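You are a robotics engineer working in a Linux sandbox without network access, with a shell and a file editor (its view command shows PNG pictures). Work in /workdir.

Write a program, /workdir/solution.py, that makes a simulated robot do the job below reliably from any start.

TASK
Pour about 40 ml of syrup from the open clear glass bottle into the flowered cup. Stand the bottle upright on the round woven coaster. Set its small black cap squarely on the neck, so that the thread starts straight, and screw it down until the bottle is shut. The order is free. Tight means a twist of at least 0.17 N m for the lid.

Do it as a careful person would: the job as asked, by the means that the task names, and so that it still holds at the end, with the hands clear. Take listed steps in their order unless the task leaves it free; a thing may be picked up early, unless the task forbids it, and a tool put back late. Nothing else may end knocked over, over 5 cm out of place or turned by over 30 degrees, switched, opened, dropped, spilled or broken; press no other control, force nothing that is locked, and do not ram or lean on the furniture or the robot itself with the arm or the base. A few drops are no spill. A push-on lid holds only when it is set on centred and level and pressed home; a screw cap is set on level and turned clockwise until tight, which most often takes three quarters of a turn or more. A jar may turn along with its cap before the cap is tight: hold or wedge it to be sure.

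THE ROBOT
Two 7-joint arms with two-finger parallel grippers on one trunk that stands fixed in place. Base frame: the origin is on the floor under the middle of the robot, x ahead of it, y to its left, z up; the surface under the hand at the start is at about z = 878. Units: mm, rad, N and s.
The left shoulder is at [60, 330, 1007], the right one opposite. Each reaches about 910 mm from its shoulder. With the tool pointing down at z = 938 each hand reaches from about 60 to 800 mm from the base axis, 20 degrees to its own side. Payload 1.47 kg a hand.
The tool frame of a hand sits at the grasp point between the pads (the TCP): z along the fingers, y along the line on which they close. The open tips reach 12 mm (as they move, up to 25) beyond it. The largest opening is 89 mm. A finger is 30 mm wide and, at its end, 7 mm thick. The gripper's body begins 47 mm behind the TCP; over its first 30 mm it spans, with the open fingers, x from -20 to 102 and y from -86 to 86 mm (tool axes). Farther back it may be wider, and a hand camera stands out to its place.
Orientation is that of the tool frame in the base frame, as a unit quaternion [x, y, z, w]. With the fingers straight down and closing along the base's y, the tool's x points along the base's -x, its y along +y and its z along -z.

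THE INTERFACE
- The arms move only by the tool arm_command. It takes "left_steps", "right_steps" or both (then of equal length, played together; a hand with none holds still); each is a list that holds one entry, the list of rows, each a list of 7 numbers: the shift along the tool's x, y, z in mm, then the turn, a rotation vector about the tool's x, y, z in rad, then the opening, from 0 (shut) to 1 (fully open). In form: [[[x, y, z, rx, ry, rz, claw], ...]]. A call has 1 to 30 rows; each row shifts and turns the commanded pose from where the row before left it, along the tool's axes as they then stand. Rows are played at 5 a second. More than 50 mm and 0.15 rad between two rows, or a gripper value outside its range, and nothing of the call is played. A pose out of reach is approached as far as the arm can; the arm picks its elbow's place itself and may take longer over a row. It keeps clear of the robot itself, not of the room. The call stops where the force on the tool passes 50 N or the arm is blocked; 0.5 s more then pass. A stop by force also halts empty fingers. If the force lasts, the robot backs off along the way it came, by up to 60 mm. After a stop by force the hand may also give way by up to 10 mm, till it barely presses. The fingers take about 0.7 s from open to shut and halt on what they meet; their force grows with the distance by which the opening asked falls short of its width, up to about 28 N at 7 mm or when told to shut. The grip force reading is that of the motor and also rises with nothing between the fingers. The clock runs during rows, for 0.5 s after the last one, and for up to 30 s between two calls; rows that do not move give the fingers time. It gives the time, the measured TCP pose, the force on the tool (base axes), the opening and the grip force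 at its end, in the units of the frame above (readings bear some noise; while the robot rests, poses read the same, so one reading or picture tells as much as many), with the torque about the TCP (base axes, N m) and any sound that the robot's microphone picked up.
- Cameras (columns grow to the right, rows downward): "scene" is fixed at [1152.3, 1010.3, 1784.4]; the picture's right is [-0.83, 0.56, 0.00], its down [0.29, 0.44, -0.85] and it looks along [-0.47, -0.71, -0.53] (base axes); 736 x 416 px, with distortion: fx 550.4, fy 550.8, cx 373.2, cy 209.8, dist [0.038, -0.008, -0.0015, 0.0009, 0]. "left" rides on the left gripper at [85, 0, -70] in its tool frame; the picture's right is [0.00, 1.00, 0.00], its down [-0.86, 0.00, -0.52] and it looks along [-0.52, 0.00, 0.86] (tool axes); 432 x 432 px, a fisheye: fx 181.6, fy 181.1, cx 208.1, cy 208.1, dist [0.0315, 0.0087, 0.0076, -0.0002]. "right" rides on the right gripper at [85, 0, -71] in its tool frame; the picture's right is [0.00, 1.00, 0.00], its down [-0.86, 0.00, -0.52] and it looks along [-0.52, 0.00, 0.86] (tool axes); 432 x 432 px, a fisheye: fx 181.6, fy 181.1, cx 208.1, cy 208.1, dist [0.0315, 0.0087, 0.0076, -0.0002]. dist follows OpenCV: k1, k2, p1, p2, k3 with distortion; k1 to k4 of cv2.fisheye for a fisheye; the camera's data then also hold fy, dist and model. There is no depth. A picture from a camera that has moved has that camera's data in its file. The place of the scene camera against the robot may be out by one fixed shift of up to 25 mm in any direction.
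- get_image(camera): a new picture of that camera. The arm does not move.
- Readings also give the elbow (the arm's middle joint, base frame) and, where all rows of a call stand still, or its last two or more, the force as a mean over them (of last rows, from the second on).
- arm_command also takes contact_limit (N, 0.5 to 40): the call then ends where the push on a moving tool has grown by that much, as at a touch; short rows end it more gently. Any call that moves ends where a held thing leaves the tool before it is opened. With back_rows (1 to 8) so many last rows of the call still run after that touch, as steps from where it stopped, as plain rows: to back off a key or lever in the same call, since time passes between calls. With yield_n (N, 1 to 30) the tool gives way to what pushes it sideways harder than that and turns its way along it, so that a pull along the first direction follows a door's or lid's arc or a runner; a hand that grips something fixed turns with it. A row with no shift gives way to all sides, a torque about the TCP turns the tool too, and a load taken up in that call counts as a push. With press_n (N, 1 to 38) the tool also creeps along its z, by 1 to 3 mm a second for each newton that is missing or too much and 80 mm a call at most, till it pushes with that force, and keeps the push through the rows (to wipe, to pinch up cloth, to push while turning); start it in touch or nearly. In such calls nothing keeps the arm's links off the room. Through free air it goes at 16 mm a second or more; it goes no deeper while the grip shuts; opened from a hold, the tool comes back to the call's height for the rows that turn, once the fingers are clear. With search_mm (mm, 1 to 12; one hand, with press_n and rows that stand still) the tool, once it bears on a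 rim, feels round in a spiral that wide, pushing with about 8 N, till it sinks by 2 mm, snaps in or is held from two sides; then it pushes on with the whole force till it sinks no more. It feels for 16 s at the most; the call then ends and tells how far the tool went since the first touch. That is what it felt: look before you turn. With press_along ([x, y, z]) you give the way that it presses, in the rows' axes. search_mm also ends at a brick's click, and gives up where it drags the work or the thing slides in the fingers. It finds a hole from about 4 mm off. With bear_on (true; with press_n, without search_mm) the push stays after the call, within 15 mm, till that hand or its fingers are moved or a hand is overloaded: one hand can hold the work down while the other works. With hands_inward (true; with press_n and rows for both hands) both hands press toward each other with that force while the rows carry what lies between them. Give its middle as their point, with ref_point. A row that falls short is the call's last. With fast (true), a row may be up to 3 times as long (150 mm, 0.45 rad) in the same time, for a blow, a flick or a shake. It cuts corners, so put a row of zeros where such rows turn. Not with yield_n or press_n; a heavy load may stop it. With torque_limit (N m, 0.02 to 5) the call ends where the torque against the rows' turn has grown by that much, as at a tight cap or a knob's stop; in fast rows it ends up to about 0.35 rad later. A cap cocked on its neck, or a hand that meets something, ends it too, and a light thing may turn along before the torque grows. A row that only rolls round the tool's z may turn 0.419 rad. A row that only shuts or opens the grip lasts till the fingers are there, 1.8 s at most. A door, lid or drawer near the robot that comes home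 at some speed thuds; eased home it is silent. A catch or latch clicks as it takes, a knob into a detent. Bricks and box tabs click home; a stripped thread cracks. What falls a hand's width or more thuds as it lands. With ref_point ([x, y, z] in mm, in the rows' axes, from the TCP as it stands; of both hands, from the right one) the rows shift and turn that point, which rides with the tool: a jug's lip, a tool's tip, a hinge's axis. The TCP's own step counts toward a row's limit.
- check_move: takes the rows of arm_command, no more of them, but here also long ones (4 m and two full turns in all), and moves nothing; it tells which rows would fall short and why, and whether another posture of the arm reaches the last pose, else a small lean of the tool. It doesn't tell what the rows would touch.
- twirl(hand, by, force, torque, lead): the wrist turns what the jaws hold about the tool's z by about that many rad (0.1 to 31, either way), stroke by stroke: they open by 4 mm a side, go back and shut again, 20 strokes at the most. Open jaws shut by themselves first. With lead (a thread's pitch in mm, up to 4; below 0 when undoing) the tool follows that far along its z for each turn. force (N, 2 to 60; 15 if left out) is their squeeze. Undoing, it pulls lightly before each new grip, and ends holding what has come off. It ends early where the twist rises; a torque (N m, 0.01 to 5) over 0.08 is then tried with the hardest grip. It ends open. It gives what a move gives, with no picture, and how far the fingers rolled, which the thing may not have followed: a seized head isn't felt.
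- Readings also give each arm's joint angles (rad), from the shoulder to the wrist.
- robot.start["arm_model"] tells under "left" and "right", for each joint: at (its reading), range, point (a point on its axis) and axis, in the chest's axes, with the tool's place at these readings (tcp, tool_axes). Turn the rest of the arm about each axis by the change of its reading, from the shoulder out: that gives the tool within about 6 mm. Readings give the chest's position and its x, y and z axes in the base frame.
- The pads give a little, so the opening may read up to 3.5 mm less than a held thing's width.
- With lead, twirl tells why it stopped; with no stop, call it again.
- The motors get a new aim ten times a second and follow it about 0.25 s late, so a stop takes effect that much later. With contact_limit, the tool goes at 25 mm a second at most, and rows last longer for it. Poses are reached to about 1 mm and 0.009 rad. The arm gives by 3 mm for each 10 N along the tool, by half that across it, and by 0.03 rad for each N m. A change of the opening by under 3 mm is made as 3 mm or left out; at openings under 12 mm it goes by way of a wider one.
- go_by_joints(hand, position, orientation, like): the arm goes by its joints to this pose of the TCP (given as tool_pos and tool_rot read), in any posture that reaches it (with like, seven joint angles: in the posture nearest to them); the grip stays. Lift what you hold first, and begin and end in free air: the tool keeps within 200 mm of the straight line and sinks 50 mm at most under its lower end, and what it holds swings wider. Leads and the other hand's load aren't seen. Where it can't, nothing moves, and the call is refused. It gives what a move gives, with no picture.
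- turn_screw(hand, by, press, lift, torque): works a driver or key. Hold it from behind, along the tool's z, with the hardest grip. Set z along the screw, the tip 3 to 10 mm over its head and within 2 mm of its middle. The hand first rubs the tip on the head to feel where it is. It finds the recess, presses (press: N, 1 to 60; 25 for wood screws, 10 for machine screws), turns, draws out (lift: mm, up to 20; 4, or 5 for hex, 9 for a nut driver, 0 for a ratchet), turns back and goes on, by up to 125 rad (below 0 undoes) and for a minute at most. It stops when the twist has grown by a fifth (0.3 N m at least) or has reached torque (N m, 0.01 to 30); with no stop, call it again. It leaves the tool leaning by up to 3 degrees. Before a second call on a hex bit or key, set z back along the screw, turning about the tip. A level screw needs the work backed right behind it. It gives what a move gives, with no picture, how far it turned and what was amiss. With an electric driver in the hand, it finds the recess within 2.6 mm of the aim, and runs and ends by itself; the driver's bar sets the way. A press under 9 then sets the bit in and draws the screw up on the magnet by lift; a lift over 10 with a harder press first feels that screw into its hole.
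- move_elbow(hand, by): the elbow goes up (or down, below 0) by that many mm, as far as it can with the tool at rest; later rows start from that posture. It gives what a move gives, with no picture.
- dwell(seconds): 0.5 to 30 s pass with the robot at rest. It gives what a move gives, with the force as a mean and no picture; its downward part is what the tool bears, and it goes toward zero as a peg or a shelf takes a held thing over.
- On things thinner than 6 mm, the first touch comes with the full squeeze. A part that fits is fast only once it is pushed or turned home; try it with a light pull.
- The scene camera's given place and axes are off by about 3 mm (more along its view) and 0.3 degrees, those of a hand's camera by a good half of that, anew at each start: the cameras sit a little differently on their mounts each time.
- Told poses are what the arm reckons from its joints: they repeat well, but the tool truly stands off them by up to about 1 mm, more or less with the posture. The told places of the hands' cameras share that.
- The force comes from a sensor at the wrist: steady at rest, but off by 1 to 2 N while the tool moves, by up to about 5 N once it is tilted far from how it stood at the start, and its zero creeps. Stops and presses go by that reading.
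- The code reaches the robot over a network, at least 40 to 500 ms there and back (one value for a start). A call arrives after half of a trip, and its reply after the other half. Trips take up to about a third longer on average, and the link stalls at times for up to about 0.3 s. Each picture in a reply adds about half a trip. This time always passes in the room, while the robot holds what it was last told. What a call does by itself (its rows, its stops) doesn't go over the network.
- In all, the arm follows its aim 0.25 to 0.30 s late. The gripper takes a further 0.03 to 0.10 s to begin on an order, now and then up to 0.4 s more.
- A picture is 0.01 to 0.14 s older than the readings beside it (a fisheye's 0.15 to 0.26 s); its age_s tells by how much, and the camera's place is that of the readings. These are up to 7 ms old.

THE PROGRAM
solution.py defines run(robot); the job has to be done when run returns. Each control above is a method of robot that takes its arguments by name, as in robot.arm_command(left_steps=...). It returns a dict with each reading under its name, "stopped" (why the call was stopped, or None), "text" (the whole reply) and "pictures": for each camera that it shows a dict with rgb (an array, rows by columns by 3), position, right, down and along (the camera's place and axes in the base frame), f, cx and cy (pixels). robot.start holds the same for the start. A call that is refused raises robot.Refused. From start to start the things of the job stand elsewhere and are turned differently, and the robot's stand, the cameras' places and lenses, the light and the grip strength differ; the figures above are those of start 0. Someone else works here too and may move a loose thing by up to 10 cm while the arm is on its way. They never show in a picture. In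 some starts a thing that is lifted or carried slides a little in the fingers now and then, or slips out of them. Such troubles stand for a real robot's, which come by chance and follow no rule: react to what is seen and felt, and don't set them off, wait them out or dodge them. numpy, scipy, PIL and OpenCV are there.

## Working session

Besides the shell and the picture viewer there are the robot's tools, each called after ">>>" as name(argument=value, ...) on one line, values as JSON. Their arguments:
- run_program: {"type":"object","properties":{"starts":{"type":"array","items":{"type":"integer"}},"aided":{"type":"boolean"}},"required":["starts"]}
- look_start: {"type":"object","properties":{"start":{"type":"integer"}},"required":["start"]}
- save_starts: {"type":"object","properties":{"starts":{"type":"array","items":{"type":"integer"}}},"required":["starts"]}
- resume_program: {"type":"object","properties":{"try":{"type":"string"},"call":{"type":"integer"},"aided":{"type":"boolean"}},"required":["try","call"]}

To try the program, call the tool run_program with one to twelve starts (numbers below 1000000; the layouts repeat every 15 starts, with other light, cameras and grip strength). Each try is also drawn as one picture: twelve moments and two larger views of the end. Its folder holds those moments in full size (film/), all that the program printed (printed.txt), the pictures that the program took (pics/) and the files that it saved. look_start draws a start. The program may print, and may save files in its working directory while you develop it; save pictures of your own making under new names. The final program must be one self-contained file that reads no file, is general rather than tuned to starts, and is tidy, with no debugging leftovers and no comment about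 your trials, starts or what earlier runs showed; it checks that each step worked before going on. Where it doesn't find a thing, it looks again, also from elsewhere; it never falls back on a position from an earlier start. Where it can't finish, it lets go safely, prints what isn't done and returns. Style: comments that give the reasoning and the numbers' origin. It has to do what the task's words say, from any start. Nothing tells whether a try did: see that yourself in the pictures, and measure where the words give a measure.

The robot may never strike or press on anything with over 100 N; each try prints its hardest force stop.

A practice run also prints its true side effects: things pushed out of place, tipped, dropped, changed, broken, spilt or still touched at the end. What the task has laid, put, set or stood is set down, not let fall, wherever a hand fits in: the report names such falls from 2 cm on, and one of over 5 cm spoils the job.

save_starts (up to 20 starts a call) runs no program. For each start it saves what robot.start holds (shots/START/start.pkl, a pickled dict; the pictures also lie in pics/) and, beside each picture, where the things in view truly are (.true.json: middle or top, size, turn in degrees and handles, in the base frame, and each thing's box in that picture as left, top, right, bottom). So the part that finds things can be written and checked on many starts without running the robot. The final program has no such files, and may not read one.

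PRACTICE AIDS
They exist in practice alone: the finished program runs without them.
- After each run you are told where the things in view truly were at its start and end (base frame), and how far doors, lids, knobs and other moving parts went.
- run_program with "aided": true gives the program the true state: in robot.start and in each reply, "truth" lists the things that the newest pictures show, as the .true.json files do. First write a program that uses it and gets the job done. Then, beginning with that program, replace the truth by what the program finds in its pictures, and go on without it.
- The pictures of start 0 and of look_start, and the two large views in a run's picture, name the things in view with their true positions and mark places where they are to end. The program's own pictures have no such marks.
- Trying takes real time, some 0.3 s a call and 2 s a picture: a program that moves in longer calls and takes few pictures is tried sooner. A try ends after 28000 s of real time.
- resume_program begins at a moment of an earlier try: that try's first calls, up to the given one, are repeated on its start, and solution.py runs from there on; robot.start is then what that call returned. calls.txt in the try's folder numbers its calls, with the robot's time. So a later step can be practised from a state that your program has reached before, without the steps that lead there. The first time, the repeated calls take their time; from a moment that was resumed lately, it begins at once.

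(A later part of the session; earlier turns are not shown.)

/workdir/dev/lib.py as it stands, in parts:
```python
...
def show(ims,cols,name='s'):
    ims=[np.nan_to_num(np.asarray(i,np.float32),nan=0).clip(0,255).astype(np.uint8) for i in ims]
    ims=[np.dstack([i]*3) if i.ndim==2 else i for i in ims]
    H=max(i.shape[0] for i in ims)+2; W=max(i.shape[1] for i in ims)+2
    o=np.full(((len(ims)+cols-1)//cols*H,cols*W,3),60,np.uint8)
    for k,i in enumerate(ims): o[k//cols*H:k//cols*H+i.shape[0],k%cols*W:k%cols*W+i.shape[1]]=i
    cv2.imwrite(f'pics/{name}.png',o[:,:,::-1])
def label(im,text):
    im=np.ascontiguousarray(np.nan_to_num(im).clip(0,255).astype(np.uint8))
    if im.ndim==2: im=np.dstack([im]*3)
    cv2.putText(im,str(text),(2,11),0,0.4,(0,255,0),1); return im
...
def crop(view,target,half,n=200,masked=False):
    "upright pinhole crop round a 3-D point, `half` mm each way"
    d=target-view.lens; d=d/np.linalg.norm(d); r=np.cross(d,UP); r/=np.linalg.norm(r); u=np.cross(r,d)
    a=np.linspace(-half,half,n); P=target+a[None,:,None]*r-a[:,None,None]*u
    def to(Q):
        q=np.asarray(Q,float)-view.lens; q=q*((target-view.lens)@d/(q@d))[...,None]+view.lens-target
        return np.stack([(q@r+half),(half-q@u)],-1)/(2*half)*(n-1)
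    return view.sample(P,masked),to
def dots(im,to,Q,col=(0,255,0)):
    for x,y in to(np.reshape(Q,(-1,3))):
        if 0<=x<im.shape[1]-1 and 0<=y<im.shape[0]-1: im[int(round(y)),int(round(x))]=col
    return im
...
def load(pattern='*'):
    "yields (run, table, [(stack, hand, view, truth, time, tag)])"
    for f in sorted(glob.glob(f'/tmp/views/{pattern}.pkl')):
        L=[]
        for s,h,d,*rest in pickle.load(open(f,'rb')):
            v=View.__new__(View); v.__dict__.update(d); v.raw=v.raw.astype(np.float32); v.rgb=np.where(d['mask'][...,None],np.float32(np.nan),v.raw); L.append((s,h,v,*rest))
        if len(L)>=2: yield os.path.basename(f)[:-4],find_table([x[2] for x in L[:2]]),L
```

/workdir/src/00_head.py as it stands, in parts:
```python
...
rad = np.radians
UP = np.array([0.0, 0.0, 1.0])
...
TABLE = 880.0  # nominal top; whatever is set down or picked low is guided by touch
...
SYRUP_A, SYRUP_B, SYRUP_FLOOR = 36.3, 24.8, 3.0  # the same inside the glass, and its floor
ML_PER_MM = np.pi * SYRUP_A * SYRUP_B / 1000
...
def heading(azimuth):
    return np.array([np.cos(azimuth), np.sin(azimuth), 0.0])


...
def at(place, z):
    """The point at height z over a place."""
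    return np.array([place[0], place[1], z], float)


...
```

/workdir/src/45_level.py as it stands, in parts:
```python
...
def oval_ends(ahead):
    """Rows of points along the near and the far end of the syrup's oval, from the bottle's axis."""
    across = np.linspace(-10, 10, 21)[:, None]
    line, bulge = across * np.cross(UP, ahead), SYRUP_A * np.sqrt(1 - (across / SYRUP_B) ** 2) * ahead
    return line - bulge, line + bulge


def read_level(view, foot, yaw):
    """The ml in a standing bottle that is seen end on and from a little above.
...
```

```bash
cd /workdir && cat src/60_job.py
```

```text
# ======================================================================= the job

class Job:
    def __init__(self, robot):
        self.body = Body(robot)
        self.places = self.body.places
        self.table = None
        self.yaw = 0.0  # of the standing bottle's long axis
        self.views = []  # the close pictures that its place and yaw come from
        self.holder = None  # the hand that is shut on the bottle
        self.full = None  # ml in the bottle at first
        self.cap_in_hand = None  # the middle of its rim from the TCP, while the right hand has it
        self.bad_spots = []
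        self.ready_for_cap = False

    # ---- looking

    def survey(self, names):
        """Look over the whole table, from ever new places, until the named things are found."""
        body, views = self.body, []
        hands = [hand for hand in HANDS if hand != self.holder]
        for x, y, azimuth in ((520, 170, -40), (400, 200, 10), (640, 300, -90), (520, 60, -10)):
            for hand in hands:
                side = SIDE[hand]
                if y < 150 and OTHER[hand] in hands:
                    body.park(OTHER[hand])
                try:
                    body.go_to_one_of(hand, [(np.array([x, side * y, SAFE_Z + 30]),
                                              tool_axes(side * rad(azimuth + more), rad(pitch)), abs(more) / 20)
                                             for more in (0, -20, 20) for pitch in (80, 65)])
                except Setback:
                    continue
                views.append(body.picture(hand))
            self.table = self.table or find_table(views)
            found = find_things(views, self.table, names) if self.table else {}
            self.places.update(found, **{"tray": self.table.tray} if self.table else {})
            if set(names) <= set(found):
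                return
        raise Setback("cannot find the " + " and the ".join(sorted(set(names) - set(found))))

    def observe(self, hand, name):
        """Take a picture and note where things now stand. Gives it if it shows `name`."""
        view = self.body.picture(hand)
        near = {thing: place for thing, place in self.places.items()
                if thing == name or thing in ("cup", "cap", "coaster") and apart(view.lens, place) < 400}
        found = find_things([view], self.table, near)
        for thing, place in found.items():
            if thing == name or apart(place, self.places[thing]) > 15:
                self.places[thing] = place
        return view if name in found else None

    def look(self, hand, name, aside=0.0, others_way=()):
        """See a thing from close by, where it is now: from several sides, and searching if need be."""
        height, distance = {"bottle": (30, 330), "cup": (CUP_H, 320), "cap": (10, 260), "coaster": (0, 320)}[name]
        for attempt, more in enumerate((0, 50, -50, 0, 50, -50)):
            if attempt == 3 or name not in self.places:
                self.survey([name])
            place = self.places[name]
            azimuth = azimuth_of(place - self.body.arms[hand].shoulder) - SIDE[hand] * rad(aside + more)
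            self.body.take_vantage(hand, place + height * UP, distance, azimuth, others_way)
            view = self.observe(hand, name)
            if view and apart(place, self.places[name]) < 60:  # else look again, with it in the middle
                return view
        raise Setback(f"cannot get a good look at the {name}")

    def inspect_bottle(self):
        """Its place and the way its oval is turned, from two sides."""
        hand = "left" if self.places["bottle"][1] > 0 else "right"
        self.body.park(OTHER[hand])
        self.views = [self.look(hand, "bottle", 45)]
        first = self.places["bottle"]
        self.views.append(self.look(hand, "bottle", -15))
        if apart(first, self.places["bottle"]) > 15:
            del self.views[0]
        self.places["bottle"], self.yaw = fit_bottle(self.views, self.table, self.places["bottle"], None)

    def is_bare(self, spot, radius):
        """Whether there is nothing but table within `radius` of a spot."""
        sizes = {"cup": HANDLE_REACH, "cap": CAP_R, "coaster": COASTER_R}
        return self.table.margin(spot) > radius and all(
            apart(spot, self.places[name]) > radius + sizes[name] for name in sizes if name in self.places)

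    def free_spots(self, step):
        """Places on the table with room for the bottle and the fingers round it."""
        return [spot for spot in grid((340, 820), (-480, 480), step, TABLE).reshape(-1, 3) if self.is_bare(spot, 55)]

    # ---- taking, carrying and setting down the bottle

    def close_in(self, hand, azimuth, stage):
        """Go to a pose of the approach and take the bottle's place afresh from there."""
        body, expected = self.body, self.places["bottle"]
        body.move(hand, [approach(expected, azimuth)[stage]], 30.0)
        view = self.observe(hand, "bottle")
        if not view or apart(expected, self.places["bottle"]) > 20:
            body.move(hand, [approach(expected, azimuth)[1]], 30.0)
            raise Setback("the bottle is not where it was")
        self.views.append(view)
        self.places["bottle"], self.yaw = fit_bottle(self.views, self.table, self.places["bottle"], self.yaw)

    def shut_on_bottle(self, hand, azimuth):
        self.body.move(hand, [side_grip(self.places["bottle"], azimuth)], 20.0)
        self.holder = hand
        if not 2 * BOTTLE_B - 6 < self.body.grip(hand, 0) < 2 * BOTTLE_A + 4:
            self.release()
            raise Setback("the fingers did not shut on the bottle")

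    def grasp(self, hand, azimuth):
        for stage in (1, 2):
            self.close_in(hand, azimuth, stage)
        self.shut_on_bottle(hand, azimuth)

    def regrip(self):
        """Let the standing bottle settle and grip it anew, which undoes any sag in the fingers."""
        hand = self.holder
        self.holder, self.views, self.yaw = None, [], self.body.azimuth(hand)
        azimuth = self.yaw
        self.body.grip(hand, FULL_OPENING)
        self.close_in(hand, azimuth, 2)
        self.shut_on_bottle(hand, azimuth)

    def foot(self):
        """The place on the table under the upright bottle in the hand."""
        p, R = self.body.pose(self.holder)
        return at(p + R @ HELD_FOOT, TABLE)

    def lift(self):
        """Raise the gripped bottle and see that it has come along; if it slid, grip it anew."""
        body, hand = self.body, self.holder
        for _ in range(10):
            body.carrier = hand
            del self.places["bottle"]
            self.carry([held(self.foot(), body.azimuth(hand), CARRY_H)])
            sag = read_sag(body.picture(hand))
            if sag < MAX_SAG:
                return
            print(f"The bottle slid {sag:.0f} mm in the fingers.")
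            self.set_down()
            self.regrip()
        raise Setback("the bottle keeps sliding")

    def carry(self, poses):
        if not self.body.carrier:
            self.lift()
        self.body.move(self.holder, poses, 10.0, 0.06)  # 50 mm/s: no sloshing, and a slip does not topple it

    def set_down(self):
        """Lower the bottle until what is under it takes the weight."""
        body, hand = self.body, self.holder
        if not body.lower(hand, body.pose(hand)[0][2] - GRIP_H - TABLE + 10, 4.0, 2.5):
            raise Setback("the bottle did not touch down")
        self.places["bottle"], body.carrier = self.foot(), None

    def release(self):
        """Open the hand and draw it back along the fingers."""
        body, hand = self.body, self.holder
        self.places.setdefault("bottle", self.foot())
        self.holder = body.carrier = None
        body.grip(hand, FULL_OPENING)
        body.shift(hand, -BACK_OFF * body.pose(hand)[1][:, 2])

    def put_aside(self):
        """Stand the bottle on the nearest free spot and let go of it."""
        body, hand = self.body, self.holder
        if body.carrier:
            foot, azimuth = self.foot(), body.azimuth(hand)
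            routes = [Route(way + retreat(spot, azimuth), cost + apart(foot, spot) / 100, way)
                      for spot in sorted(self.free_spots(40), key=lambda spot: apart(foot, spot))[:20]
                      for way, cost in carries(body.arms[hand].shoulder, foot, azimuth, spot, azimuth)]
            self.carry(body.begin(body.plans(hand, routes, False)).about)
            self.set_down()
        self.release()

    def onward(self, foot, azimuth, goals):
        """The left hand's routes from a grip on the bottle to the goals and beyond."""
        return [Route(way + goal.then, cost + goal.cost, (way, goal)) for goal in goals for way, cost
                in carries(self.body.arms["left"].shoulder, foot, azimuth, goal.foot, goal.azimuth)]

    def taking_routes(self, foot, azimuth, goals, cost, about):
        return [Route(approach(foot, azimuth) + route.poses, route.cost + cost, about)
                for route in self.onward(foot, azimuth, goals)]

    def restage(self, goals):
        """Plans for either hand to stand the bottle, turned, where the left hand can take it well.

        For this short way the fingers may also shut askew on the oval."""
        body, foot, plans = self.body, self.places["bottle"], []
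        shoulder = body.arms["left"].shoulder
        stages = [(spot, azimuth_of(spot - shoulder) - rad(slant)) for spot in self.free_spots(55)
                  if 420 < apart(spot, shoulder) < 820 for slant in (-20, 5, 30, 55)]
        routes = [Route(approach(*stage), apart(foot, stage[0]) / 400, stage) for stage in stages]
        routes = [route for stage in body.shortlist("left", routes, 50, ignore=["bottle"])
                  for route in self.taking_routes(*stage, goals[:3], apart(foot, stage[0]) / 400, stage)]
        stages = body.shortlist("left", routes, 24, ignore=["bottle"])
        for hand in HANDS:
            grips = [(self.yaw + askew, 3 * abs(np.sin(askew))) for askew in rad(np.arange(0, 360, 15))]
            routes = [Route(approach(foot, grip[0]) + [held(foot, grip[0], CARRY_H)], grip[1], grip) for grip in grips]
            routes = [Route(approach(foot, azimuth) + way + retreat(spot, end), grip_cost + cost + rank / 10,
                            (hand, azimuth, spot, end))
                      for azimuth, grip_cost in body.shortlist(hand, routes, 4)
                      for rank, (spot, yaw) in enumerate(stages)
                      for end in azimuth + yaw - self.yaw + np.array([0, np.pi])
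                      for way, cost in carries(body.arms[hand].shoulder, foot, azimuth, spot, end)]
            plans += body.plans(hand, routes, True)
        return plans

    def take_bottle(self, make_goals):
        """Get the bottle into the left hand, along its long axis, in a posture fit for the goals."""
        body = self.body
        for restaged in range(3):
            self.inspect_bottle()
            for hand in HANDS:
                body.park(hand)
            goals = make_goals()
            routes = [route for end, askew in product((0, 180), (0, 10, -10))
                      for route in self.taking_routes(self.places["bottle"], self.yaw + rad(end + askew), goals,
                                                      abs(askew) / 10, self.yaw + rad(end + askew))]
            direct = body.plans("left", routes, True)
            detours = [] if direct and direct[0].cost < 7 + 3 * restaged else self.restage(goals)
            if not detours:
                return self.grasp("left", body.begin(direct).about)
            hand, azimuth, spot, end = body.begin(detours).about
            self.grasp(hand, azimuth)
            routes = [Route(way + retreat(spot, end), cost, way)
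                      for way, cost in carries(body.arms[hand].shoulder, self.foot(), azimuth, spot, end)]
            self.carry(body.begin(body.plans(hand, routes, False)).about)
            self.set_down()
            self.release()
        raise Setback("no good grip on the bottle")

    def bring_bottle(self, make_goals):
        """Carry the bottle in the left hand to one of the goals, and give that goal."""
        body = self.body
        for _ in range(3):
            if self.holder != "left":
                self.take_bottle(make_goals)
            body.park("right")
            try:
                route = body.begin(body.plans("left", self.onward(self.foot(), body.azimuth("left"), make_goals()), False))
            except Setback:  # not from this posture: take it anew
                self.put_aside()
                continue
            way, goal = route.about
            self.carry(way)
            return goal
        raise Setback("no clear way for the bottle")

    def best_goals(self, goals):
        routes = [Route([held(goal.foot, goal.azimuth, CARRY_H)] + goal.then, goal.cost, goal) for goal in goals]
        return self.body.shortlist("left", routes, 12, ignore=["bottle"])

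    # ---- pouring

    def pouring_goals(self):
        """Spots beside the cup where the bottle can stand, with bare table behind it to read the level against."""
        cup, goals = self.places["cup"], []
        for azimuth, side in product(rad(np.arange(-180, 180, 10)), (1, -1)):
            foot = cup - POUR_OFFSET * heading(azimuth + side * np.pi / 2)
            if self.is_bare(foot, 50):
                spoilt = sum(not self.is_bare(foot + heading(azimuth) * ahead, 22) for ahead in (90, 130, 170, 210))
                goal = Goal(foot, azimuth, [], 2.5 * spoilt, side)
                goal.then.extend([held(foot, azimuth, 0)] + approach(foot, azimuth)[2:] + pour_path(cup, goal, 0, 105))
                goals.append(goal)
        return self.best_goals(goals)

    def roll_upright(self, cup, goal):
        """Roll the bottle back; if its foot touches the table it has slid, so go higher."""
        body = self.body
        for higher in np.arange(0, 120, 12.0):
            tilt = np.degrees(np.arccos(min((body.pose("left")[1] @ HELD_AXES)[2, 2], 1)))
            path = [(p + higher * UP, R) for p, R, _ in pour_path(cup, goal, tilt, 0)]
            if higher:
                body.play("left", body.rows("left", path[:1], 6.0, 0.08))
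            if not body.play("left", body.rows("left", path[1:], 5.0, 0.08), contact_limit=10):
                return

    def pulse(self, goal, tilts):
        """Tip the bottle over the cup, through the tilts, and stand it on the table again."""
        body, cup = self.body, self.places["cup"]
        self.lift()
        try:
            body.move("left", pour_path(cup, goal, 0, DRY_TILT), 10.0, 0.08)
            if not self.observe("right", "cup") or apart(cup, self.places["cup"]) > 20:
                raise Setback("the cup is not under the lip")
            cup = self.places["cup"]
            # In and out go in one call, so that the network has no say in how long it runs.
            body.move("left", [pour_pose(cup, goal.azimuth, goal.side, tilt) for tilt in tilts], 30.0, 0.1)
        finally:
            self.roll_upright(cup, goal)
        self.set_down()

    def pour(self):
        """Pour in short pulses and read the level after each, so as to creep up on the amount."""
        self.look("right", "cup")
        goal = self.bring_bottle(self.pouring_goals)
        planned = self.places["cup"]
        self.set_down()
        self.look("right", "cup", others_way=goal.then)
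        if apart(planned, self.places["cup"]) > 15:
            raise Setback("the cup has been moved")
        for _ in range(8):
            self.regrip()
            left = read_level(self.views[-1], self.places["bottle"], self.yaw)
            self.full = self.full or left
            missing = AMOUNT - (self.full - left)
            print(f"{self.full - left:.1f} ml poured, {left:.1f} ml left.")
            if missing < 2.5:
                return
            # A pulse may give half as much again as reckoned, so large ones aim short.
            self.pulse(goal, pulse_tilts(left, min(missing, 3 + missing * 2 / 3)))
        raise Setback("the syrup does not run")

    # ---- capping

    def capping_goals(self):
        """Spots that the right hand reaches from above, with the left arm clear of the cap."""
        left, right = (self.body.arms[hand].shoulder for hand in HANDS)
        cap, goals = self.places["cap"], []
        for spot, slant in product(self.free_spots(35), rad((10, -20, -45, -70))):
            azimuth = azimuth_of(spot - left) + slant
            clear = min(apart(spot - heading(azimuth) * back, cap) for back in range(0, 400, 40))
            if 290 < apart(spot, right) < 490 and clear > 125 and all(apart(spot, bad) > 50 for bad in self.bad_spots):
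                cost = max(190 - clear, 0) / 25 + max(apart(spot, right) - 440, 0) / 30 + apart(spot, cap) / 400
                goals.append(Goal(spot, azimuth, [held(spot, azimuth, 0)] + approach(spot, azimuth)[2:], cost))
        return self.best_goals(goals)

    def cap_routes(self):
        """From over the cap down to it, and with it onto the neck; pitched where it lies too far out."""
        cap, mouth = self.places["cap"], self.places["bottle"] + BOTTLE_H * UP
        shoulder = self.body.arms["right"].shoulder
        routes = []
        for pitch, azimuth, swivel in product((90, 75, 60), rad(np.arange(0, 360, 30)), rad((0, 45, -45))):
            (R, rim), (R2, rim2) = cap_grip(azimuth, rad(pitch)), cap_grip(azimuth + swivel, rad(pitch))
            p, p2 = cap - rim, mouth - rim2
            # High up the arm reaches less far, so it draws in as it rises.
            inward = -heading(azimuth_of(p - shoulder)) * max(apart(p, shoulder) - 470, 0)
            there = [(at(p + inward * 1.5, SAFE_Z), R, FREE), (p + 75 * UP, R, FREE), (p, R, FREE)]
            onward = [(p + 60 * UP, R, FREE), (at(p + inward, p2[2] + HOVER), R, FREE), (p2 + HOVER * UP, R2, CLOSE)]
            routes.append(Route(there + onward + [(p2 - OVERLAP * UP, R2, CLOSE)],
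                                (90 - pitch) / 10 + abs(swivel), (R, rim, onward)))
        return routes

    def pick_cap(self):
        """Take the cap from above and bring it over the neck."""
        body = self.body
        self.look("right", "cap")
        plans = body.plans("right", self.cap_routes(), True, ignore=["cap"])
        if not plans:
            self.bad_spots.append(self.places["bottle"])
            self.ready_for_cap = False
            raise Setback("the cap cannot be reached with the bottle here")
        R, rim, onward = body.begin(plans).about
        body.grip("right", 62)
        expected = self.places["cap"]
        body.move("right", [(expected - rim + 75 * UP, R)])
        if not self.observe("right", "cap") or apart(expected, self.places["cap"]) > 15:
            raise Setback("the cap is not where it was")
        p = self.places["cap"] - rim
        body.move("right", [(p + 28 * UP, R)], 20.0)
        # The tips feel for the table; a touch much sooner is on the cap itself.
        touched = body.lower("right", 40, 3.0, 3.0)
        if not touched or body.pose("right")[0][2] > p[2] + 5:
            body.shift("right", 60 * UP)
            raise Setback("the fingers did not go down round the cap")
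        body.move("right", [(at(p, body.pose("right")[0][2] + TIP_GAP), R)])
        if abs(body.grip("right", 0) - 2 * CAP_R) > 4:
            body.grip("right", 62)
            body.shift("right", 60 * UP)
            raise Setback("the fingers did not shut on the cap")
        self.cap_in_hand = R.T @ rim
        del self.places["cap"]
        body.move("right", onward[:1], 20.0)
        body.picture("right")
        body.move("right", onward[1:], 25.0, 0.1)

    def seat_cap(self):
        """Set the cap over the neck and let go. Gives the middle of the bottle's mouth.

        The camera sees the collar where it saw the cap, so its own error cancels. The
        cap may have slid in the fingers, so its height is felt: first off centre, where
        it must meet the lip."""
        body = self.body
        mouth = locate_neck(body.picture("right"), self.places["bottle"]) + BOTTLE_H * UP
        R = body.pose("right")[1]
        over = mouth - R @ self.cap_in_hand
        body.move("right", [(over + 20 * UP + 9 * R[:, 1], R)], 10.0)
        if not body.lower("right", 32, 3.0):
            body.move("right", [(over + HOVER * UP, R)], 10.0)
            raise Setback("the cap did not meet the lip")
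        lip = body.pose("right")[0][2]
        body.move("right", [(over + 9 * R[:, 1] + (lip + 5 - over[2]) * UP, R), (at(over, lip + 5), R)], 4.0, within=1.0)

        def sunk():
            return lip - body.pose("right")[0][2] > OVERLAP / 2

        body.lower("right", OVERLAP + 13, 7.0)
        if not sunk():  # there is hardly more than 1 mm of play: feel for the way in
            body.play("right", body.still("right", 8), press_n=7, search_mm=5, press_along=(R.T @ -UP).tolist())
        if not sunk():
            body.move("right", [(at(over, lip + HOVER), R)], 10.0)
            raise Setback("the cap did not go over the neck")
        mouth = at(body.pose("right")[0] + R @ self.cap_in_hand, mouth[2])
        self.cap_in_hand = None
        body.grip("right", 56)
        return mouth

    def screw_cap(self, mouth):
        body = self.body
        R = tool_axes(body.azimuth("right"), np.pi / 2)
        body.move("right", [(mouth + 8 * UP, R)], 10.0, within=1.2)  # the pads then cover the cap but not the collar
        rolled = 0.0
        for _ in range(3):
            reply = body.call("twirl", hand="right", by=6.0, force=15, torque=TIGHT, lead=PITCH)
            rolled += reply["fingers rolled"]
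            if "torque" in (reply["stopped"] or ""):
                break
        else:
            raise GiveUp("the cap does not get tight")
        body.grip("right", 70)
        body.shift("right", 50 * UP)
        body.grip("right", FULL_OPENING)

    def cap(self):
        if self.cap_in_hand is None:
            self.look("right", "cap")
            if not self.ready_for_cap:
                self.bring_bottle(self.capping_goals)
                self.set_down()
                self.regrip()
                self.ready_for_cap = True
            self.pick_cap()
        self.screw_cap(self.seat_cap())

    # ---- the coaster

    def coaster_goals(self):
        coaster = self.places["coaster"]
        return self.best_goals([Goal(coaster, azimuth, retreat(coaster + COASTER_H * UP, azimuth), 0.0)
                                for azimuth in rad(np.arange(-180, 180, 15))])

    def stand_on_coaster(self):
        self.look("right", "coaster")
        self.bring_bottle(self.coaster_goals)
        self.set_down()
        self.release()
        if not self.observe("left", "bottle") or apart(self.places["bottle"], self.places["coaster"]) > 15:
            raise Setback("the bottle is not on the coaster")

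    # ---- when something goes wrong

    def recover(self):
        """Bring what is known in line with what the hands really hold."""
        body = self.body
        if self.holder and body.width(self.holder) < 2 * BOTTLE_B - 6:  # it has slid to its shoulder, or out
            if body.carrier and body.width(self.holder) > NECK_R:
                self.set_down()
            self.release()
        if self.holder == "right":
            self.put_aside()
        if self.cap_in_hand is not None and body.width("right") < 2 * CAP_R - 6:
            self.cap_in_hand = None
        if self.cap_in_hand is None:
            body.grip("right", FULL_OPENING)

    def attempt(self, step):
        for _ in range(6):
            try:
                self.recover()
                return step()
            except Setback as setback:
                print(f"Setback: {setback}.")
        raise GiveUp("too many setbacks")


def run(robot):
    job = Job(robot)
    job.attempt(lambda: job.survey(["bottle", "cup", "cap", "coaster"]))
    for step in (job.pour, job.cap, job.stand_on_coaster):
        job.attempt(step)
    for hand in HANDS:
        job.body.park(hand)
```

```bash
cd /workdir && cat dev/aid1.py dev/logger.py dev/lib.py dev/data.py dev/v1.py dev/build.sh dev/resume.py dev/ed.py
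```

```text
def find_things(views,table,near):
    T=ROBOT.truth
    return {n:at(T[n]['centre'],TABLE) for n in near if n in T}
def fit_bottle(views,table,near,y): t=ROBOT.truth['bottle']; return at(t['centre'],TABLE),rad(t['yaw'])
def locate_neck(view,near): t=ROBOT.truth['bottle']; return at(t['centre'],TABLE)

import pickle, traceback, sys, os
np.set_printoptions(precision=2, suppress=True, linewidth=200)
NAMES={'syrup bottle':'bottle','floral cup':'cup','woven coaster':'coaster','lid':'cap'}
class Logged:
    def __init__(s, robot): s._r=robot; s.start=robot.start; s.Refused=robot.Refused; s.log=[]; s.truth={}; s.job=None; s.last=None; s._note(robot.start)
    def _note(s,r):
        for t in r.get('truth',[]):
            if t['name'] in NAMES and t['centre'][0]<990: s.truth[NAMES[t['name']]]={**t,'centre':list(np.array(t['centre'])-19.5*heading(rad(t['yaw'])))} if t['name']=='floral cup' else t
    def __getattr__(s,name):
        def f(**kw):
            st='>'.join(x.name for x in traceback.extract_stack() if x.name not in ('f','call','attempt','run','<module>','<lambda>') and 'solution' in x.filename)
            r=getattr(s._r,name)(**kw); b=s.job and s.job.body
            s.log.append((name,(st,b and b.carrier,b and {k:v.copy() for k,v in b.places.items()}),kw,dict(r))); s._note(r)
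            if (r.get('stopped') and 'contact_limit' not in kw) or name=='twirl' or 'search_mm' in kw or 'short' in r['text'][:300]:
                print(' ',len(s.log),r.get('time'),st,name,r.get('stopped'),{k:v for k,v in r.items() if not k.startswith(('left','right','chest','stopped')) and k not in('text','truth','pictures','stopped','time')}, r['text'][:200] if name=='check_move' else '')
            return r
        return f
    def save(s): pickle.dump((dict(s.start),s.log),open('log.pkl','wb'))
_job_init=Job.__init__
def _ji(self,robot): _job_init(self,robot); robot.job=self
Job.__init__=_ji
_run=run
def run(robot):
    global ROBOT
    ROBOT=robot=Logged(robot)
    try: _run(robot)
    except Exception: traceback.print_exc(file=sys.stdout)
    finally:
        robot.save(); print('calls',len(robot.log),'time',robot.job.body.now['time'])
import pickle,sys,time,glob,json,os
os.chdir('/workdir')
for f in sorted(glob.glob('src/*.py')): exec(compile(open(f).read(),f,'exec'))
np.set_printoptions(precision=2, suppress=True, linewidth=200)
NAMES={'syrup bottle':'bottle','floral cup':'cup','woven coaster':'coaster','lid':'cap'}
class Dummy: pass
def body_of(s):
    r=Dummy(); r.start=s; return Body(r)
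def view_of(b,pic,h): return View(pic,b.pose(h),b.width(h),b.balls(OTHER[h]))
def axis_of(t): return {**t,'centre':list(np.array(t['centre'])-19.5*heading(rad(t['yaw'])))} if t['name']=='floral cup' else t
def truth_of(l): return {NAMES[t['name']]:axis_of(t) for t in l if t['name'] in NAMES and t['centre'][0]<990}
def shot(i):
    s=pickle.load(open(f'shots/{i}/start.pkl','rb')); b=body_of(s); T={}
    for f in glob.glob(f'shots/{i}/pics/*.true.json'):
        t=json.load(open(f)); T.update(truth_of(t if isinstance(t,list) else t['things']))
    return s,[view_of(b,s['pictures'][h],h) for h in HANDS],T
def show(ims,cols,name='s'):
    ims=[np.nan_to_num(np.asarray(i,np.float32),nan=0).clip(0,255).astype(np.uint8) for i in ims]
    ims=[np.dstack([i]*3) if i.ndim==2 else i for i in ims]
    H=max(i.shape[0] for i in ims)+2; W=max(i.shape[1] for i in ims)+2
    o=np.full(((len(ims)+cols-1)//cols*H,cols*W,3),60,np.uint8)
    for k,i in enumerate(ims): o[k//cols*H:k//cols*H+i.shape[0],k%cols*W:k%cols*W+i.shape[1]]=i
    cv2.imwrite(f'pics/{name}.png',o[:,:,::-1])
def label(im,text):
    im=np.ascontiguousarray(np.nan_to_num(im).clip(0,255).astype(np.uint8))
    if im.ndim==2: im=np.dstack([im]*3)
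    cv2.putText(im,str(text),(2,11),0,0.4,(0,255,0),1); return im
def views_of(run):
    "[(tag, hand, view, truth, readings)] of a logged run"
    s,log=pickle.load(open(f'{run}/log.pkl','rb')); b=body_of(s); out=[]; T=truth_of(s.get('truth',[]))
    for n,tag,kw,r in log:
        if 'left_tool_pos' in r: b.now=r
        if n=='get_image' and kw['camera']!='scene':
            T={**T,**truth_of(r.get('truth',[]))}; b.carrier=tag[1] if isinstance(tag,tuple) else None
            out.append((tag,kw['camera'],view_of(b,r['pictures'][kw['camera']],kw['camera']),T,b.now))
    return out
def pix(view,P):
    P=np.asarray(P,float); local=(P-view.lens)@view.axes.T; off=np.linalg.norm(local[...,:2],axis=-1)+1e-9
    return view.middle+view.focal*local[...,:2]*(view.image_radius(np.arctan2(off,local[...,2]))/off)[...,None]
def crop(view,target,half,n=200,masked=False):
    "upright pinhole crop round a 3-D point, `half` mm each way"
    d=target-view.lens; d=d/np.linalg.norm(d); r=np.cross(d,UP); r/=np.linalg.norm(r); u=np.cross(r,d)
    a=np.linspace(-half,half,n); P=target+a[None,:,None]*r-a[:,None,None]*u
    def to(Q):
        q=np.asarray(Q,float)-view.lens; q=q*((target-view.lens)@d/(q@d))[...,None]+view.lens-target
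        return np.stack([(q@r+half),(half-q@u)],-1)/(2*half)*(n-1)
    return view.sample(P,masked),to
def dots(im,to,Q,col=(0,255,0)):
    for x,y in to(np.reshape(Q,(-1,3))):
        if 0<=x<im.shape[1]-1 and 0<=y<im.shape[0]-1: im[int(round(y)),int(round(x))]=col
    return im
def stack(tag): return tag[0] if isinstance(tag,tuple) else tag
COLS=[(255,80,80),(80,255,80),(100,140,255),(255,255,80),(255,80,255),(80,255,255),(255,255,255),(255,160,60)]
def plot(curves,w=520,h=340,title=''):
    im=np.zeros((h,w,3),np.uint8); X=np.concatenate([np.asarray(c[0],float) for c in curves]); Y=np.concatenate([np.asarray(c[1],float) for c in curves])
    x0,x1,y0,y1=np.nanmin(X),np.nanmax(X),np.nanmin(Y),np.nanmax(Y)
    for k in range(9):
        x=30+k*(w-40)//8; cv2.line(im,(x,0),(x,h-14),(50,50,50)); cv2.putText(im,f'{x0+(x1-x0)*k/8:.3g}',(x-12,h-2),0,0.35,(200,200,200))
    for k in range(5):
        y=h-20-k*(h-30)//4; cv2.line(im,(30,y),(w,y),(50,50,50)); cv2.putText(im,f'{y0+(y1-y0)*k/4:.3g}',(0,y),0,0.35,(200,200,200))
    for k,(x,y,*m) in enumerate(curves):
        p=np.column_stack([30+(np.asarray(x)-x0)/(x1-x0)*(w-40),h-20-(np.asarray(y)-y0)/(y1-y0+1e-9)*(h-30)]); p=p[np.isfinite(p).all(1)].astype(np.int32)
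        if m:
            for q in p: cv2.circle(im,tuple(map(int,q)),2,COLS[k%8],-1)
        else: cv2.polylines(im,[p],False,COLS[k%8])
    cv2.putText(im,title,(40,12),0,0.45,(255,255,255)); return im
def load(pattern='*'):
    "yields (run, table, [(stack, hand, view, truth, time, tag)])"
    for f in sorted(glob.glob(f'/tmp/views/{pattern}.pkl')):
        L=[]
        for s,h,d,*rest in pickle.load(open(f,'rb')):
            v=View.__new__(View); v.__dict__.update(d); v.raw=v.raw.astype(np.float32); v.rgb=np.where(d['mask'][...,None],np.float32(np.nan),v.raw); L.append((s,h,v,*rest))
        if len(L)>=2: yield os.path.basename(f)[:-4],find_table([x[2] for x in L[:2]]),L
"data.py: caches the views of all logged runs as /tmp/views/RUN.pkl"
exec(open('/workdir/dev/lib.py').read())
os.makedirs('/tmp/views',exist_ok=True)
for run in sorted(glob.glob('runs/0*')):
    n=os.path.basename(run); out=f'/tmp/views/{n}.pkl'
    if n<'008' or n[:3] in('011','012','013','014','015','016') or os.path.exists(out) or not os.path.exists(run+'/log.pkl'): continue
    try: V=views_of(run)
    except Exception as e: print(n,e); continue
    L=[]
    for tag,h,v,T,now in V:
        d=dict(v.__dict__); d['mask']=np.isnan(d.pop('rgb')[...,0]); d['raw']=d['raw'].astype(np.uint8); L.append((stack(tag).replace('>_call','').replace('>picture',''),h,d,T,now['time'],tag))
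    pickle.dump(L,open(out,'wb')); print(n,len(L))
exec(open('/workdir/dev/lib.py').read())
def peaks(score,P,n=4):
    S=score.reshape(P.shape[:2]); m=(S==ndimage.maximum_filter(S,7)); idx=np.argsort(-S[m])[:n]; return P[m][idx]
def refine(f,p):
    for half,step,slack in ((6,2,1),(2,.5,0)):
        P=patch(p,half+step/2,step,TABLE).reshape(-1,3)+[step/2,step/2,0]; s=f(P,slack); p=P[np.argmax(s)]
    return p,s.max()
G={'cap':grade_cap,'coaster':grade_coaster,'cup':grade_cup}
for run,table,L in load():
    V=[x[2] for x in L[:2]]; T=L[1][3]
    P=grid((table.near,table.near+640),(table.right,table.left),6,TABLE)
    for name,g in G.items():
        t0=time.time()
        S=np.array([g(v,P.reshape(-1,3),2.5) for v in V]); f=lambda Q,sl: np.max([g(v,Q,sl) for v in V],axis=0)
        s=np.where(table.margin(P.reshape(-1,3))>20,S.max(axis=0),-1); R=[refine(f,p) for p in peaks(s,P)]
        print(run,name,f'{time.time()-t0:.1f}s',' '.join(f"{apart(p,T[name]['centre']):.0f}:{sc:.2f}({min((apart(p,T[k]['centre']),k) for k in T)[1][:3]})" for p,sc in R), [round(float(g(v,at(T[name]['centre'],TABLE)[None],0)[0]),2) for v in V])
#!/bin/bash
# usage: build.sh [extra files]   -> solution.py
cd /workdir; cat src/*.py "$@" > solution.py; python3 -m py_compile solution.py
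"resume.py RUN CALL script.py [extras]: solution.py that goes on from a call of a logged run; script defines go(job)"
exec(open('/workdir/dev/lib.py').read())
run_,call,script=sys.argv[1:4]
s,log=pickle.load(open(f'{run_}/log.pkl','rb')); tag=log[int(call)][1]
table=find_table([v[2] for v in views_of(run_)[:2]])
src=''.join(open(f).read() for f in sorted(glob.glob('src/*.py')))
src+=f'''
def run(robot):
    robot.start={{**robot.start,'arm_model':{s['arm_model']!r}}}
    job=Job(robot); job.table=Table(*{[float(x) for x in table]!r}); job.places.update({{k:np.array(v) for k,v in { {k:v.tolist() for k,v in tag[2].items()}!r}.items()}})
    b=job.body; b.carrier={tag[1]!r}
    for h in HANDS:
        shut=b.now[h+'_finger_force']>10; b.claw[h]=0.0 if shut else min(b.width(h)/88,1.0)
        if shut and b.width(h)>42: job.holder=h
    go(job)
'''
for f in ['dev/logger.py',*sys.argv[4:],script]: src+=open(f).read()
open('solution.py','w').write(src); print(tag[0],tag[1:],table)
def sub(f,*pairs):
    s=open(f).read()
    for a,b in zip(pairs[::2],pairs[1::2]):
        assert a in s,(f,a)
        s=s.replace(a,b)
    open(f,'w').write(s)
```

```bash
cd /workdir && time python3 dev/data.py; ls -la /tmp/views | head -70; ls shots | head -100 | tr '\n' ' '; ls runs | tr '\n' ' '
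```

```text
021_start21 26
021_start22 31
021_start23 35
021_start24 34
021_start25 31
021_start26 40
021_start27 31
021_start28 34
021_start29 31
021_start33 31
total 591064
drwxr-xr-x 2 agent agent     4096 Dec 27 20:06 .
drwxrwxrwt 5 root  root      4096 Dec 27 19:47 ..
-rw-r--r-- 1 agent agent  1495689 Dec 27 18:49 008_start0.pkl
-rw-r--r-- 1 agent agent  5234316 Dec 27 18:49 008_start1.pkl
-rw-r--r-- 1 agent agent  1495689 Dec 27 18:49 008_start2.pkl
-rw-r--r-- 1 agent agent 21692632 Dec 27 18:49 009_start6.pkl
-rw-r--r-- 1 agent agent 36655136 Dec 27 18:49 010_start1.pkl
-rw-r--r-- 1 agent agent 27677581 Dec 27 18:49 010_start13.pkl
-rw-r--r-- 1 agent agent 14961760 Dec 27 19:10 017_start16.pkl
-rw-r--r-- 1 agent agent 14961879 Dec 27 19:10 017_start19.pkl
-rw-r--r-- 1 agent agent 22441104 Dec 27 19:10 018_start16.pkl
-rw-r--r-- 1 agent agent 26181706 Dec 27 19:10 018_start19.pkl
-rw-r--r-- 1 agent agent 39642520 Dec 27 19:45 019_start16.pkl
-rw-r--r-- 1 agent agent 38898529 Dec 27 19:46 020_start15.pkl
-rw-r--r-- 1 agent agent 37402272 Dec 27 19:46 020_start17.pkl
-rw-r--r-- 1 agent agent 36655794 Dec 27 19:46 020_start18.pkl
-rw-r--r-- 1 agent agent 37402391 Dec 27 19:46 020_start20.pkl
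-rw-r--r-- 1 agent agent 19448997 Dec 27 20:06 021_start21.pkl
-rw-r--r-- 1 agent agent 23189610 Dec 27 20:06 021_start22.pkl
-rw-r--r-- 1 agent agent 26182105 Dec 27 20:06 021_start23.pkl
-rw-r--r-- 1 agent agent 25433828 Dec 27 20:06 021_start24.pkl
-rw-r--r-- 1 agent agent 23189729 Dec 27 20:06 021_start25.pkl
-rw-r--r-- 1 agent agent 29921614 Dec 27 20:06 021_start26.pkl
-rw-r--r-- 1 agent agent 23189729 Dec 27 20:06 021_start27.pkl
-rw-r--r-- 1 agent agent 25433646 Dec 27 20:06 021_start28.pkl
-rw-r--r-- 1 agent agent 23189599 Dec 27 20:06 021_start29.pkl
-rw-r--r-- 1 agent agent 23189729 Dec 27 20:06 021_start33.pkl
0 1 10 11 12 13 14 15 16 17 18 19 2 3 4 5 6 7 8 9 002_start13 003_start6 004_start6 005_start6 006_start6 007_start6 008_start0 008_start1 008_start2 009_start6 010_start1 010_start13 011_start13 012_start1 013_start1 014_start1 015_start1 016_start1 017_start16 017_start19 018_start16 018_start19 019_start16 020_start15 020_start17 020_start18 020_start20 021_start21 021_start22 021_start23 021_start24 021_start25 021_start26 021_start27 021_start28 021_start29 021_start33 
real	0m8.618s
user	0m8.004s
sys	0m0.757s
```

```bash
cd /workdir && cat > /tmp/a.py <<'E'
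exec(open('/workdir/dev/lib.py').read())
for run,table,L in load('021_start26'):
    ims=[]
    for k,(s,h,v,T,t,tag) in enumerate(L):
        print(k,s,h,round(t))
        ims.append(label(cv2.resize(v.raw,None,fx=.5,fy=.5,interpolation=cv2.INTER_AREA),f'{k} {s.split(">")[-2] if ">" in s else s}'))
    show(ims,8)
E
python3 /tmp/a.py
```

```text
0 survey left 10
1 survey right 19
2 pour>look>observe right 25
3 pour>bring_bottle>take_bottle>inspect_bottle>look>observe right 34
4 pour>bring_bottle>take_bottle>inspect_bottle>look>observe right 46
5 pour>bring_bottle>take_bottle>grasp>close_in>observe left 62
6 pour>bring_bottle>take_bottle>grasp>close_in>observe left 66
7 pour>bring_bottle>carry>lift left 72
8 pour>bring_bottle>carry>lift>regrip>close_in>observe left 78
9 pour>bring_bottle>carry>lift left 85
10 pour>bring_bottle>carry>lift>regrip>close_in>observe left 90
11 pour>bring_bottle>carry>lift left 96
12 pour>look>observe right 113
13 pour>regrip>close_in>observe left 117
14 pour>pulse>lift left 123
15 pour>pulse>observe right 129
16 pour>regrip>close_in>observe left 148
17 pour>pulse>lift left 154
18 pour>pulse>lift>regrip>close_in>observe left 159
19 pour>pulse>lift left 165
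20 pour>pulse>observe right 171
21 pour>regrip>close_in>observe left 188
22 pour>pulse>lift left 194
23 pour>pulse>observe right 200
24 pour>regrip>close_in>observe left 217
25 pour>pulse>lift left 223
26 pour>pulse>lift>regrip>close_in>observe left 228
27 pour>pulse>lift left 234
28 pour>pulse>observe right 240
29 pour>regrip>close_in>observe left 257
30 cap>look>observe right 266
31 cap>bring_bottle>carry>lift left 272
32 cap>regrip>close_in>observe left 289
33 cap>pick_cap>look>observe right 298
34 cap>pick_cap>observe right 310
35 cap>pick_cap right 320
36 cap>seat_cap right 325
37 stand_on_coaster>look>observe right 384
38 stand_on_coaster>bring_bottle>carry>lift left 395
39 stand_on_coaster>observe left 408
```

View /workdir/pics/s.png

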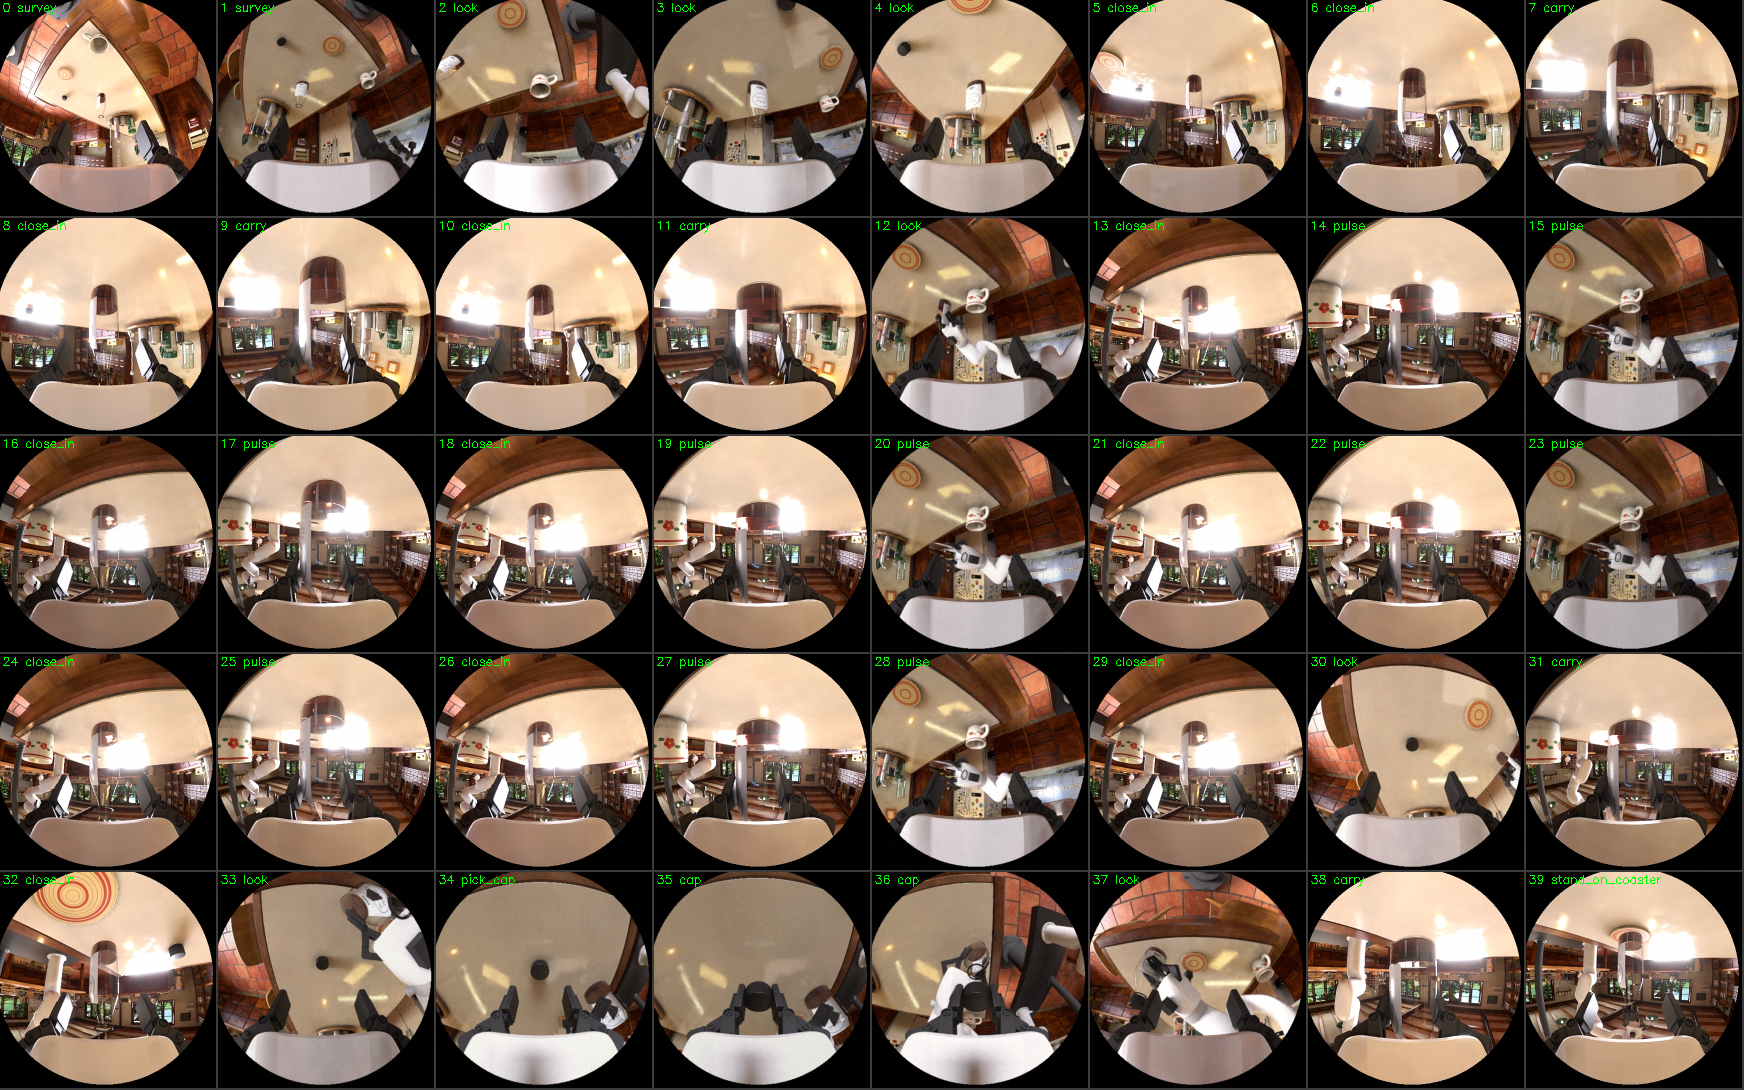

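```bash
cd /workdir && cat > /tmp/a.py <<'E'
exec(open('/workdir/dev/lib.py').read())
ims=[]
for run,table,L in load('021_start26'):
    for k,(s,h,v,T,t,tag) in enumerate(L):
        if 'regrip' in s or k==6:
            f=at(T['bottle']['centre'],TABLE); yaw=rad(T['bottle']['yaw'])
            ml=read_level(v,f,yaw)
            im,to=crop(v,f+30*UP,55,330)
            ah=heading(yaw)*np.sign(heading(yaw)@(f-v.lens))
            dots(im,to,f+(SYRUP_FLOOR+ml/ML_PER_MM)*UP+oval_ends(ah)[1][::4])
            ims.append(label(im,f'{k} {ml:.1f}'))
show(ims,5)
E
python3 /tmp/a.py; cat runs/021_start26/printed.txt
```

```text
The bottle slid 27 mm in the fingers.
The bottle slid 28 mm in the fingers.
0.0 ml poured, 99.8 ml left.
37.1 ml poured, 62.7 ml left.
The bottle slid 21 mm in the fingers.
35.2 ml poured, 64.6 ml left.
36.6 ml poured, 63.2 ml left.
The bottle slid 24 mm in the fingers.
37.6 ml poured, 62.1 ml left.
  207 371.5 cap>screw_cap twirl the twist at the wrist rose to the torque asked for {'fingers rolled': 4.398, 'strokes': 4} 
calls 231 time 411.5
```

View /workdir/pics/s.png

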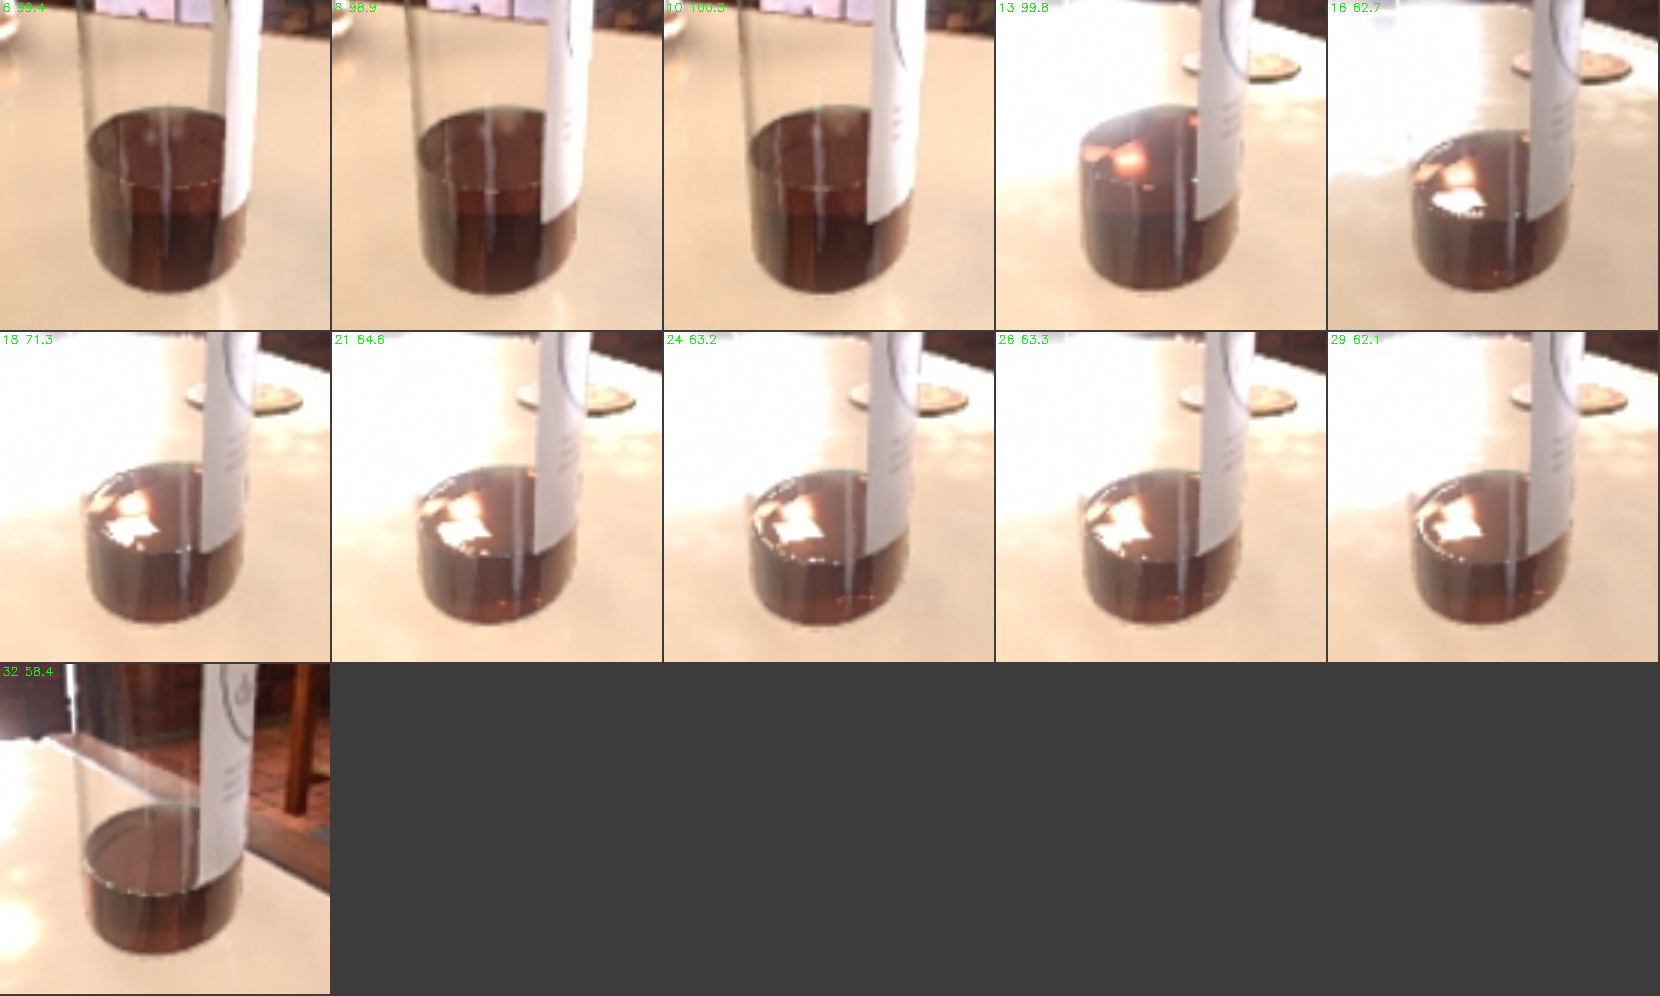

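```bash
cd /workdir && cat > /tmp/a.py <<'E'
exec(open('/workdir/dev/lib.py').read())
ims=[]
for run,table,L in load('0[12][018]_*'):
    if run<'018': continue
    row=[x for x in L if x[0]=='survey'][:2]+[x for x in L if 'inspect_bottle' in x[0]][:2]+[x for x in L if 'grasp>close_in' in x[0]][:1]
    for (s,h,v,T,t,tag) in row:
        f=at(T['bottle']['centre'],TABLE)
        im,to=crop(v,f+80*UP,115,170,True)
        ims.append(label(im,f'{run[9:]} {np.linalg.norm(v.lens-f):.0f}'))
show(ims,10)
E
python3 /tmp/a.py
```

```text
(no output)
```

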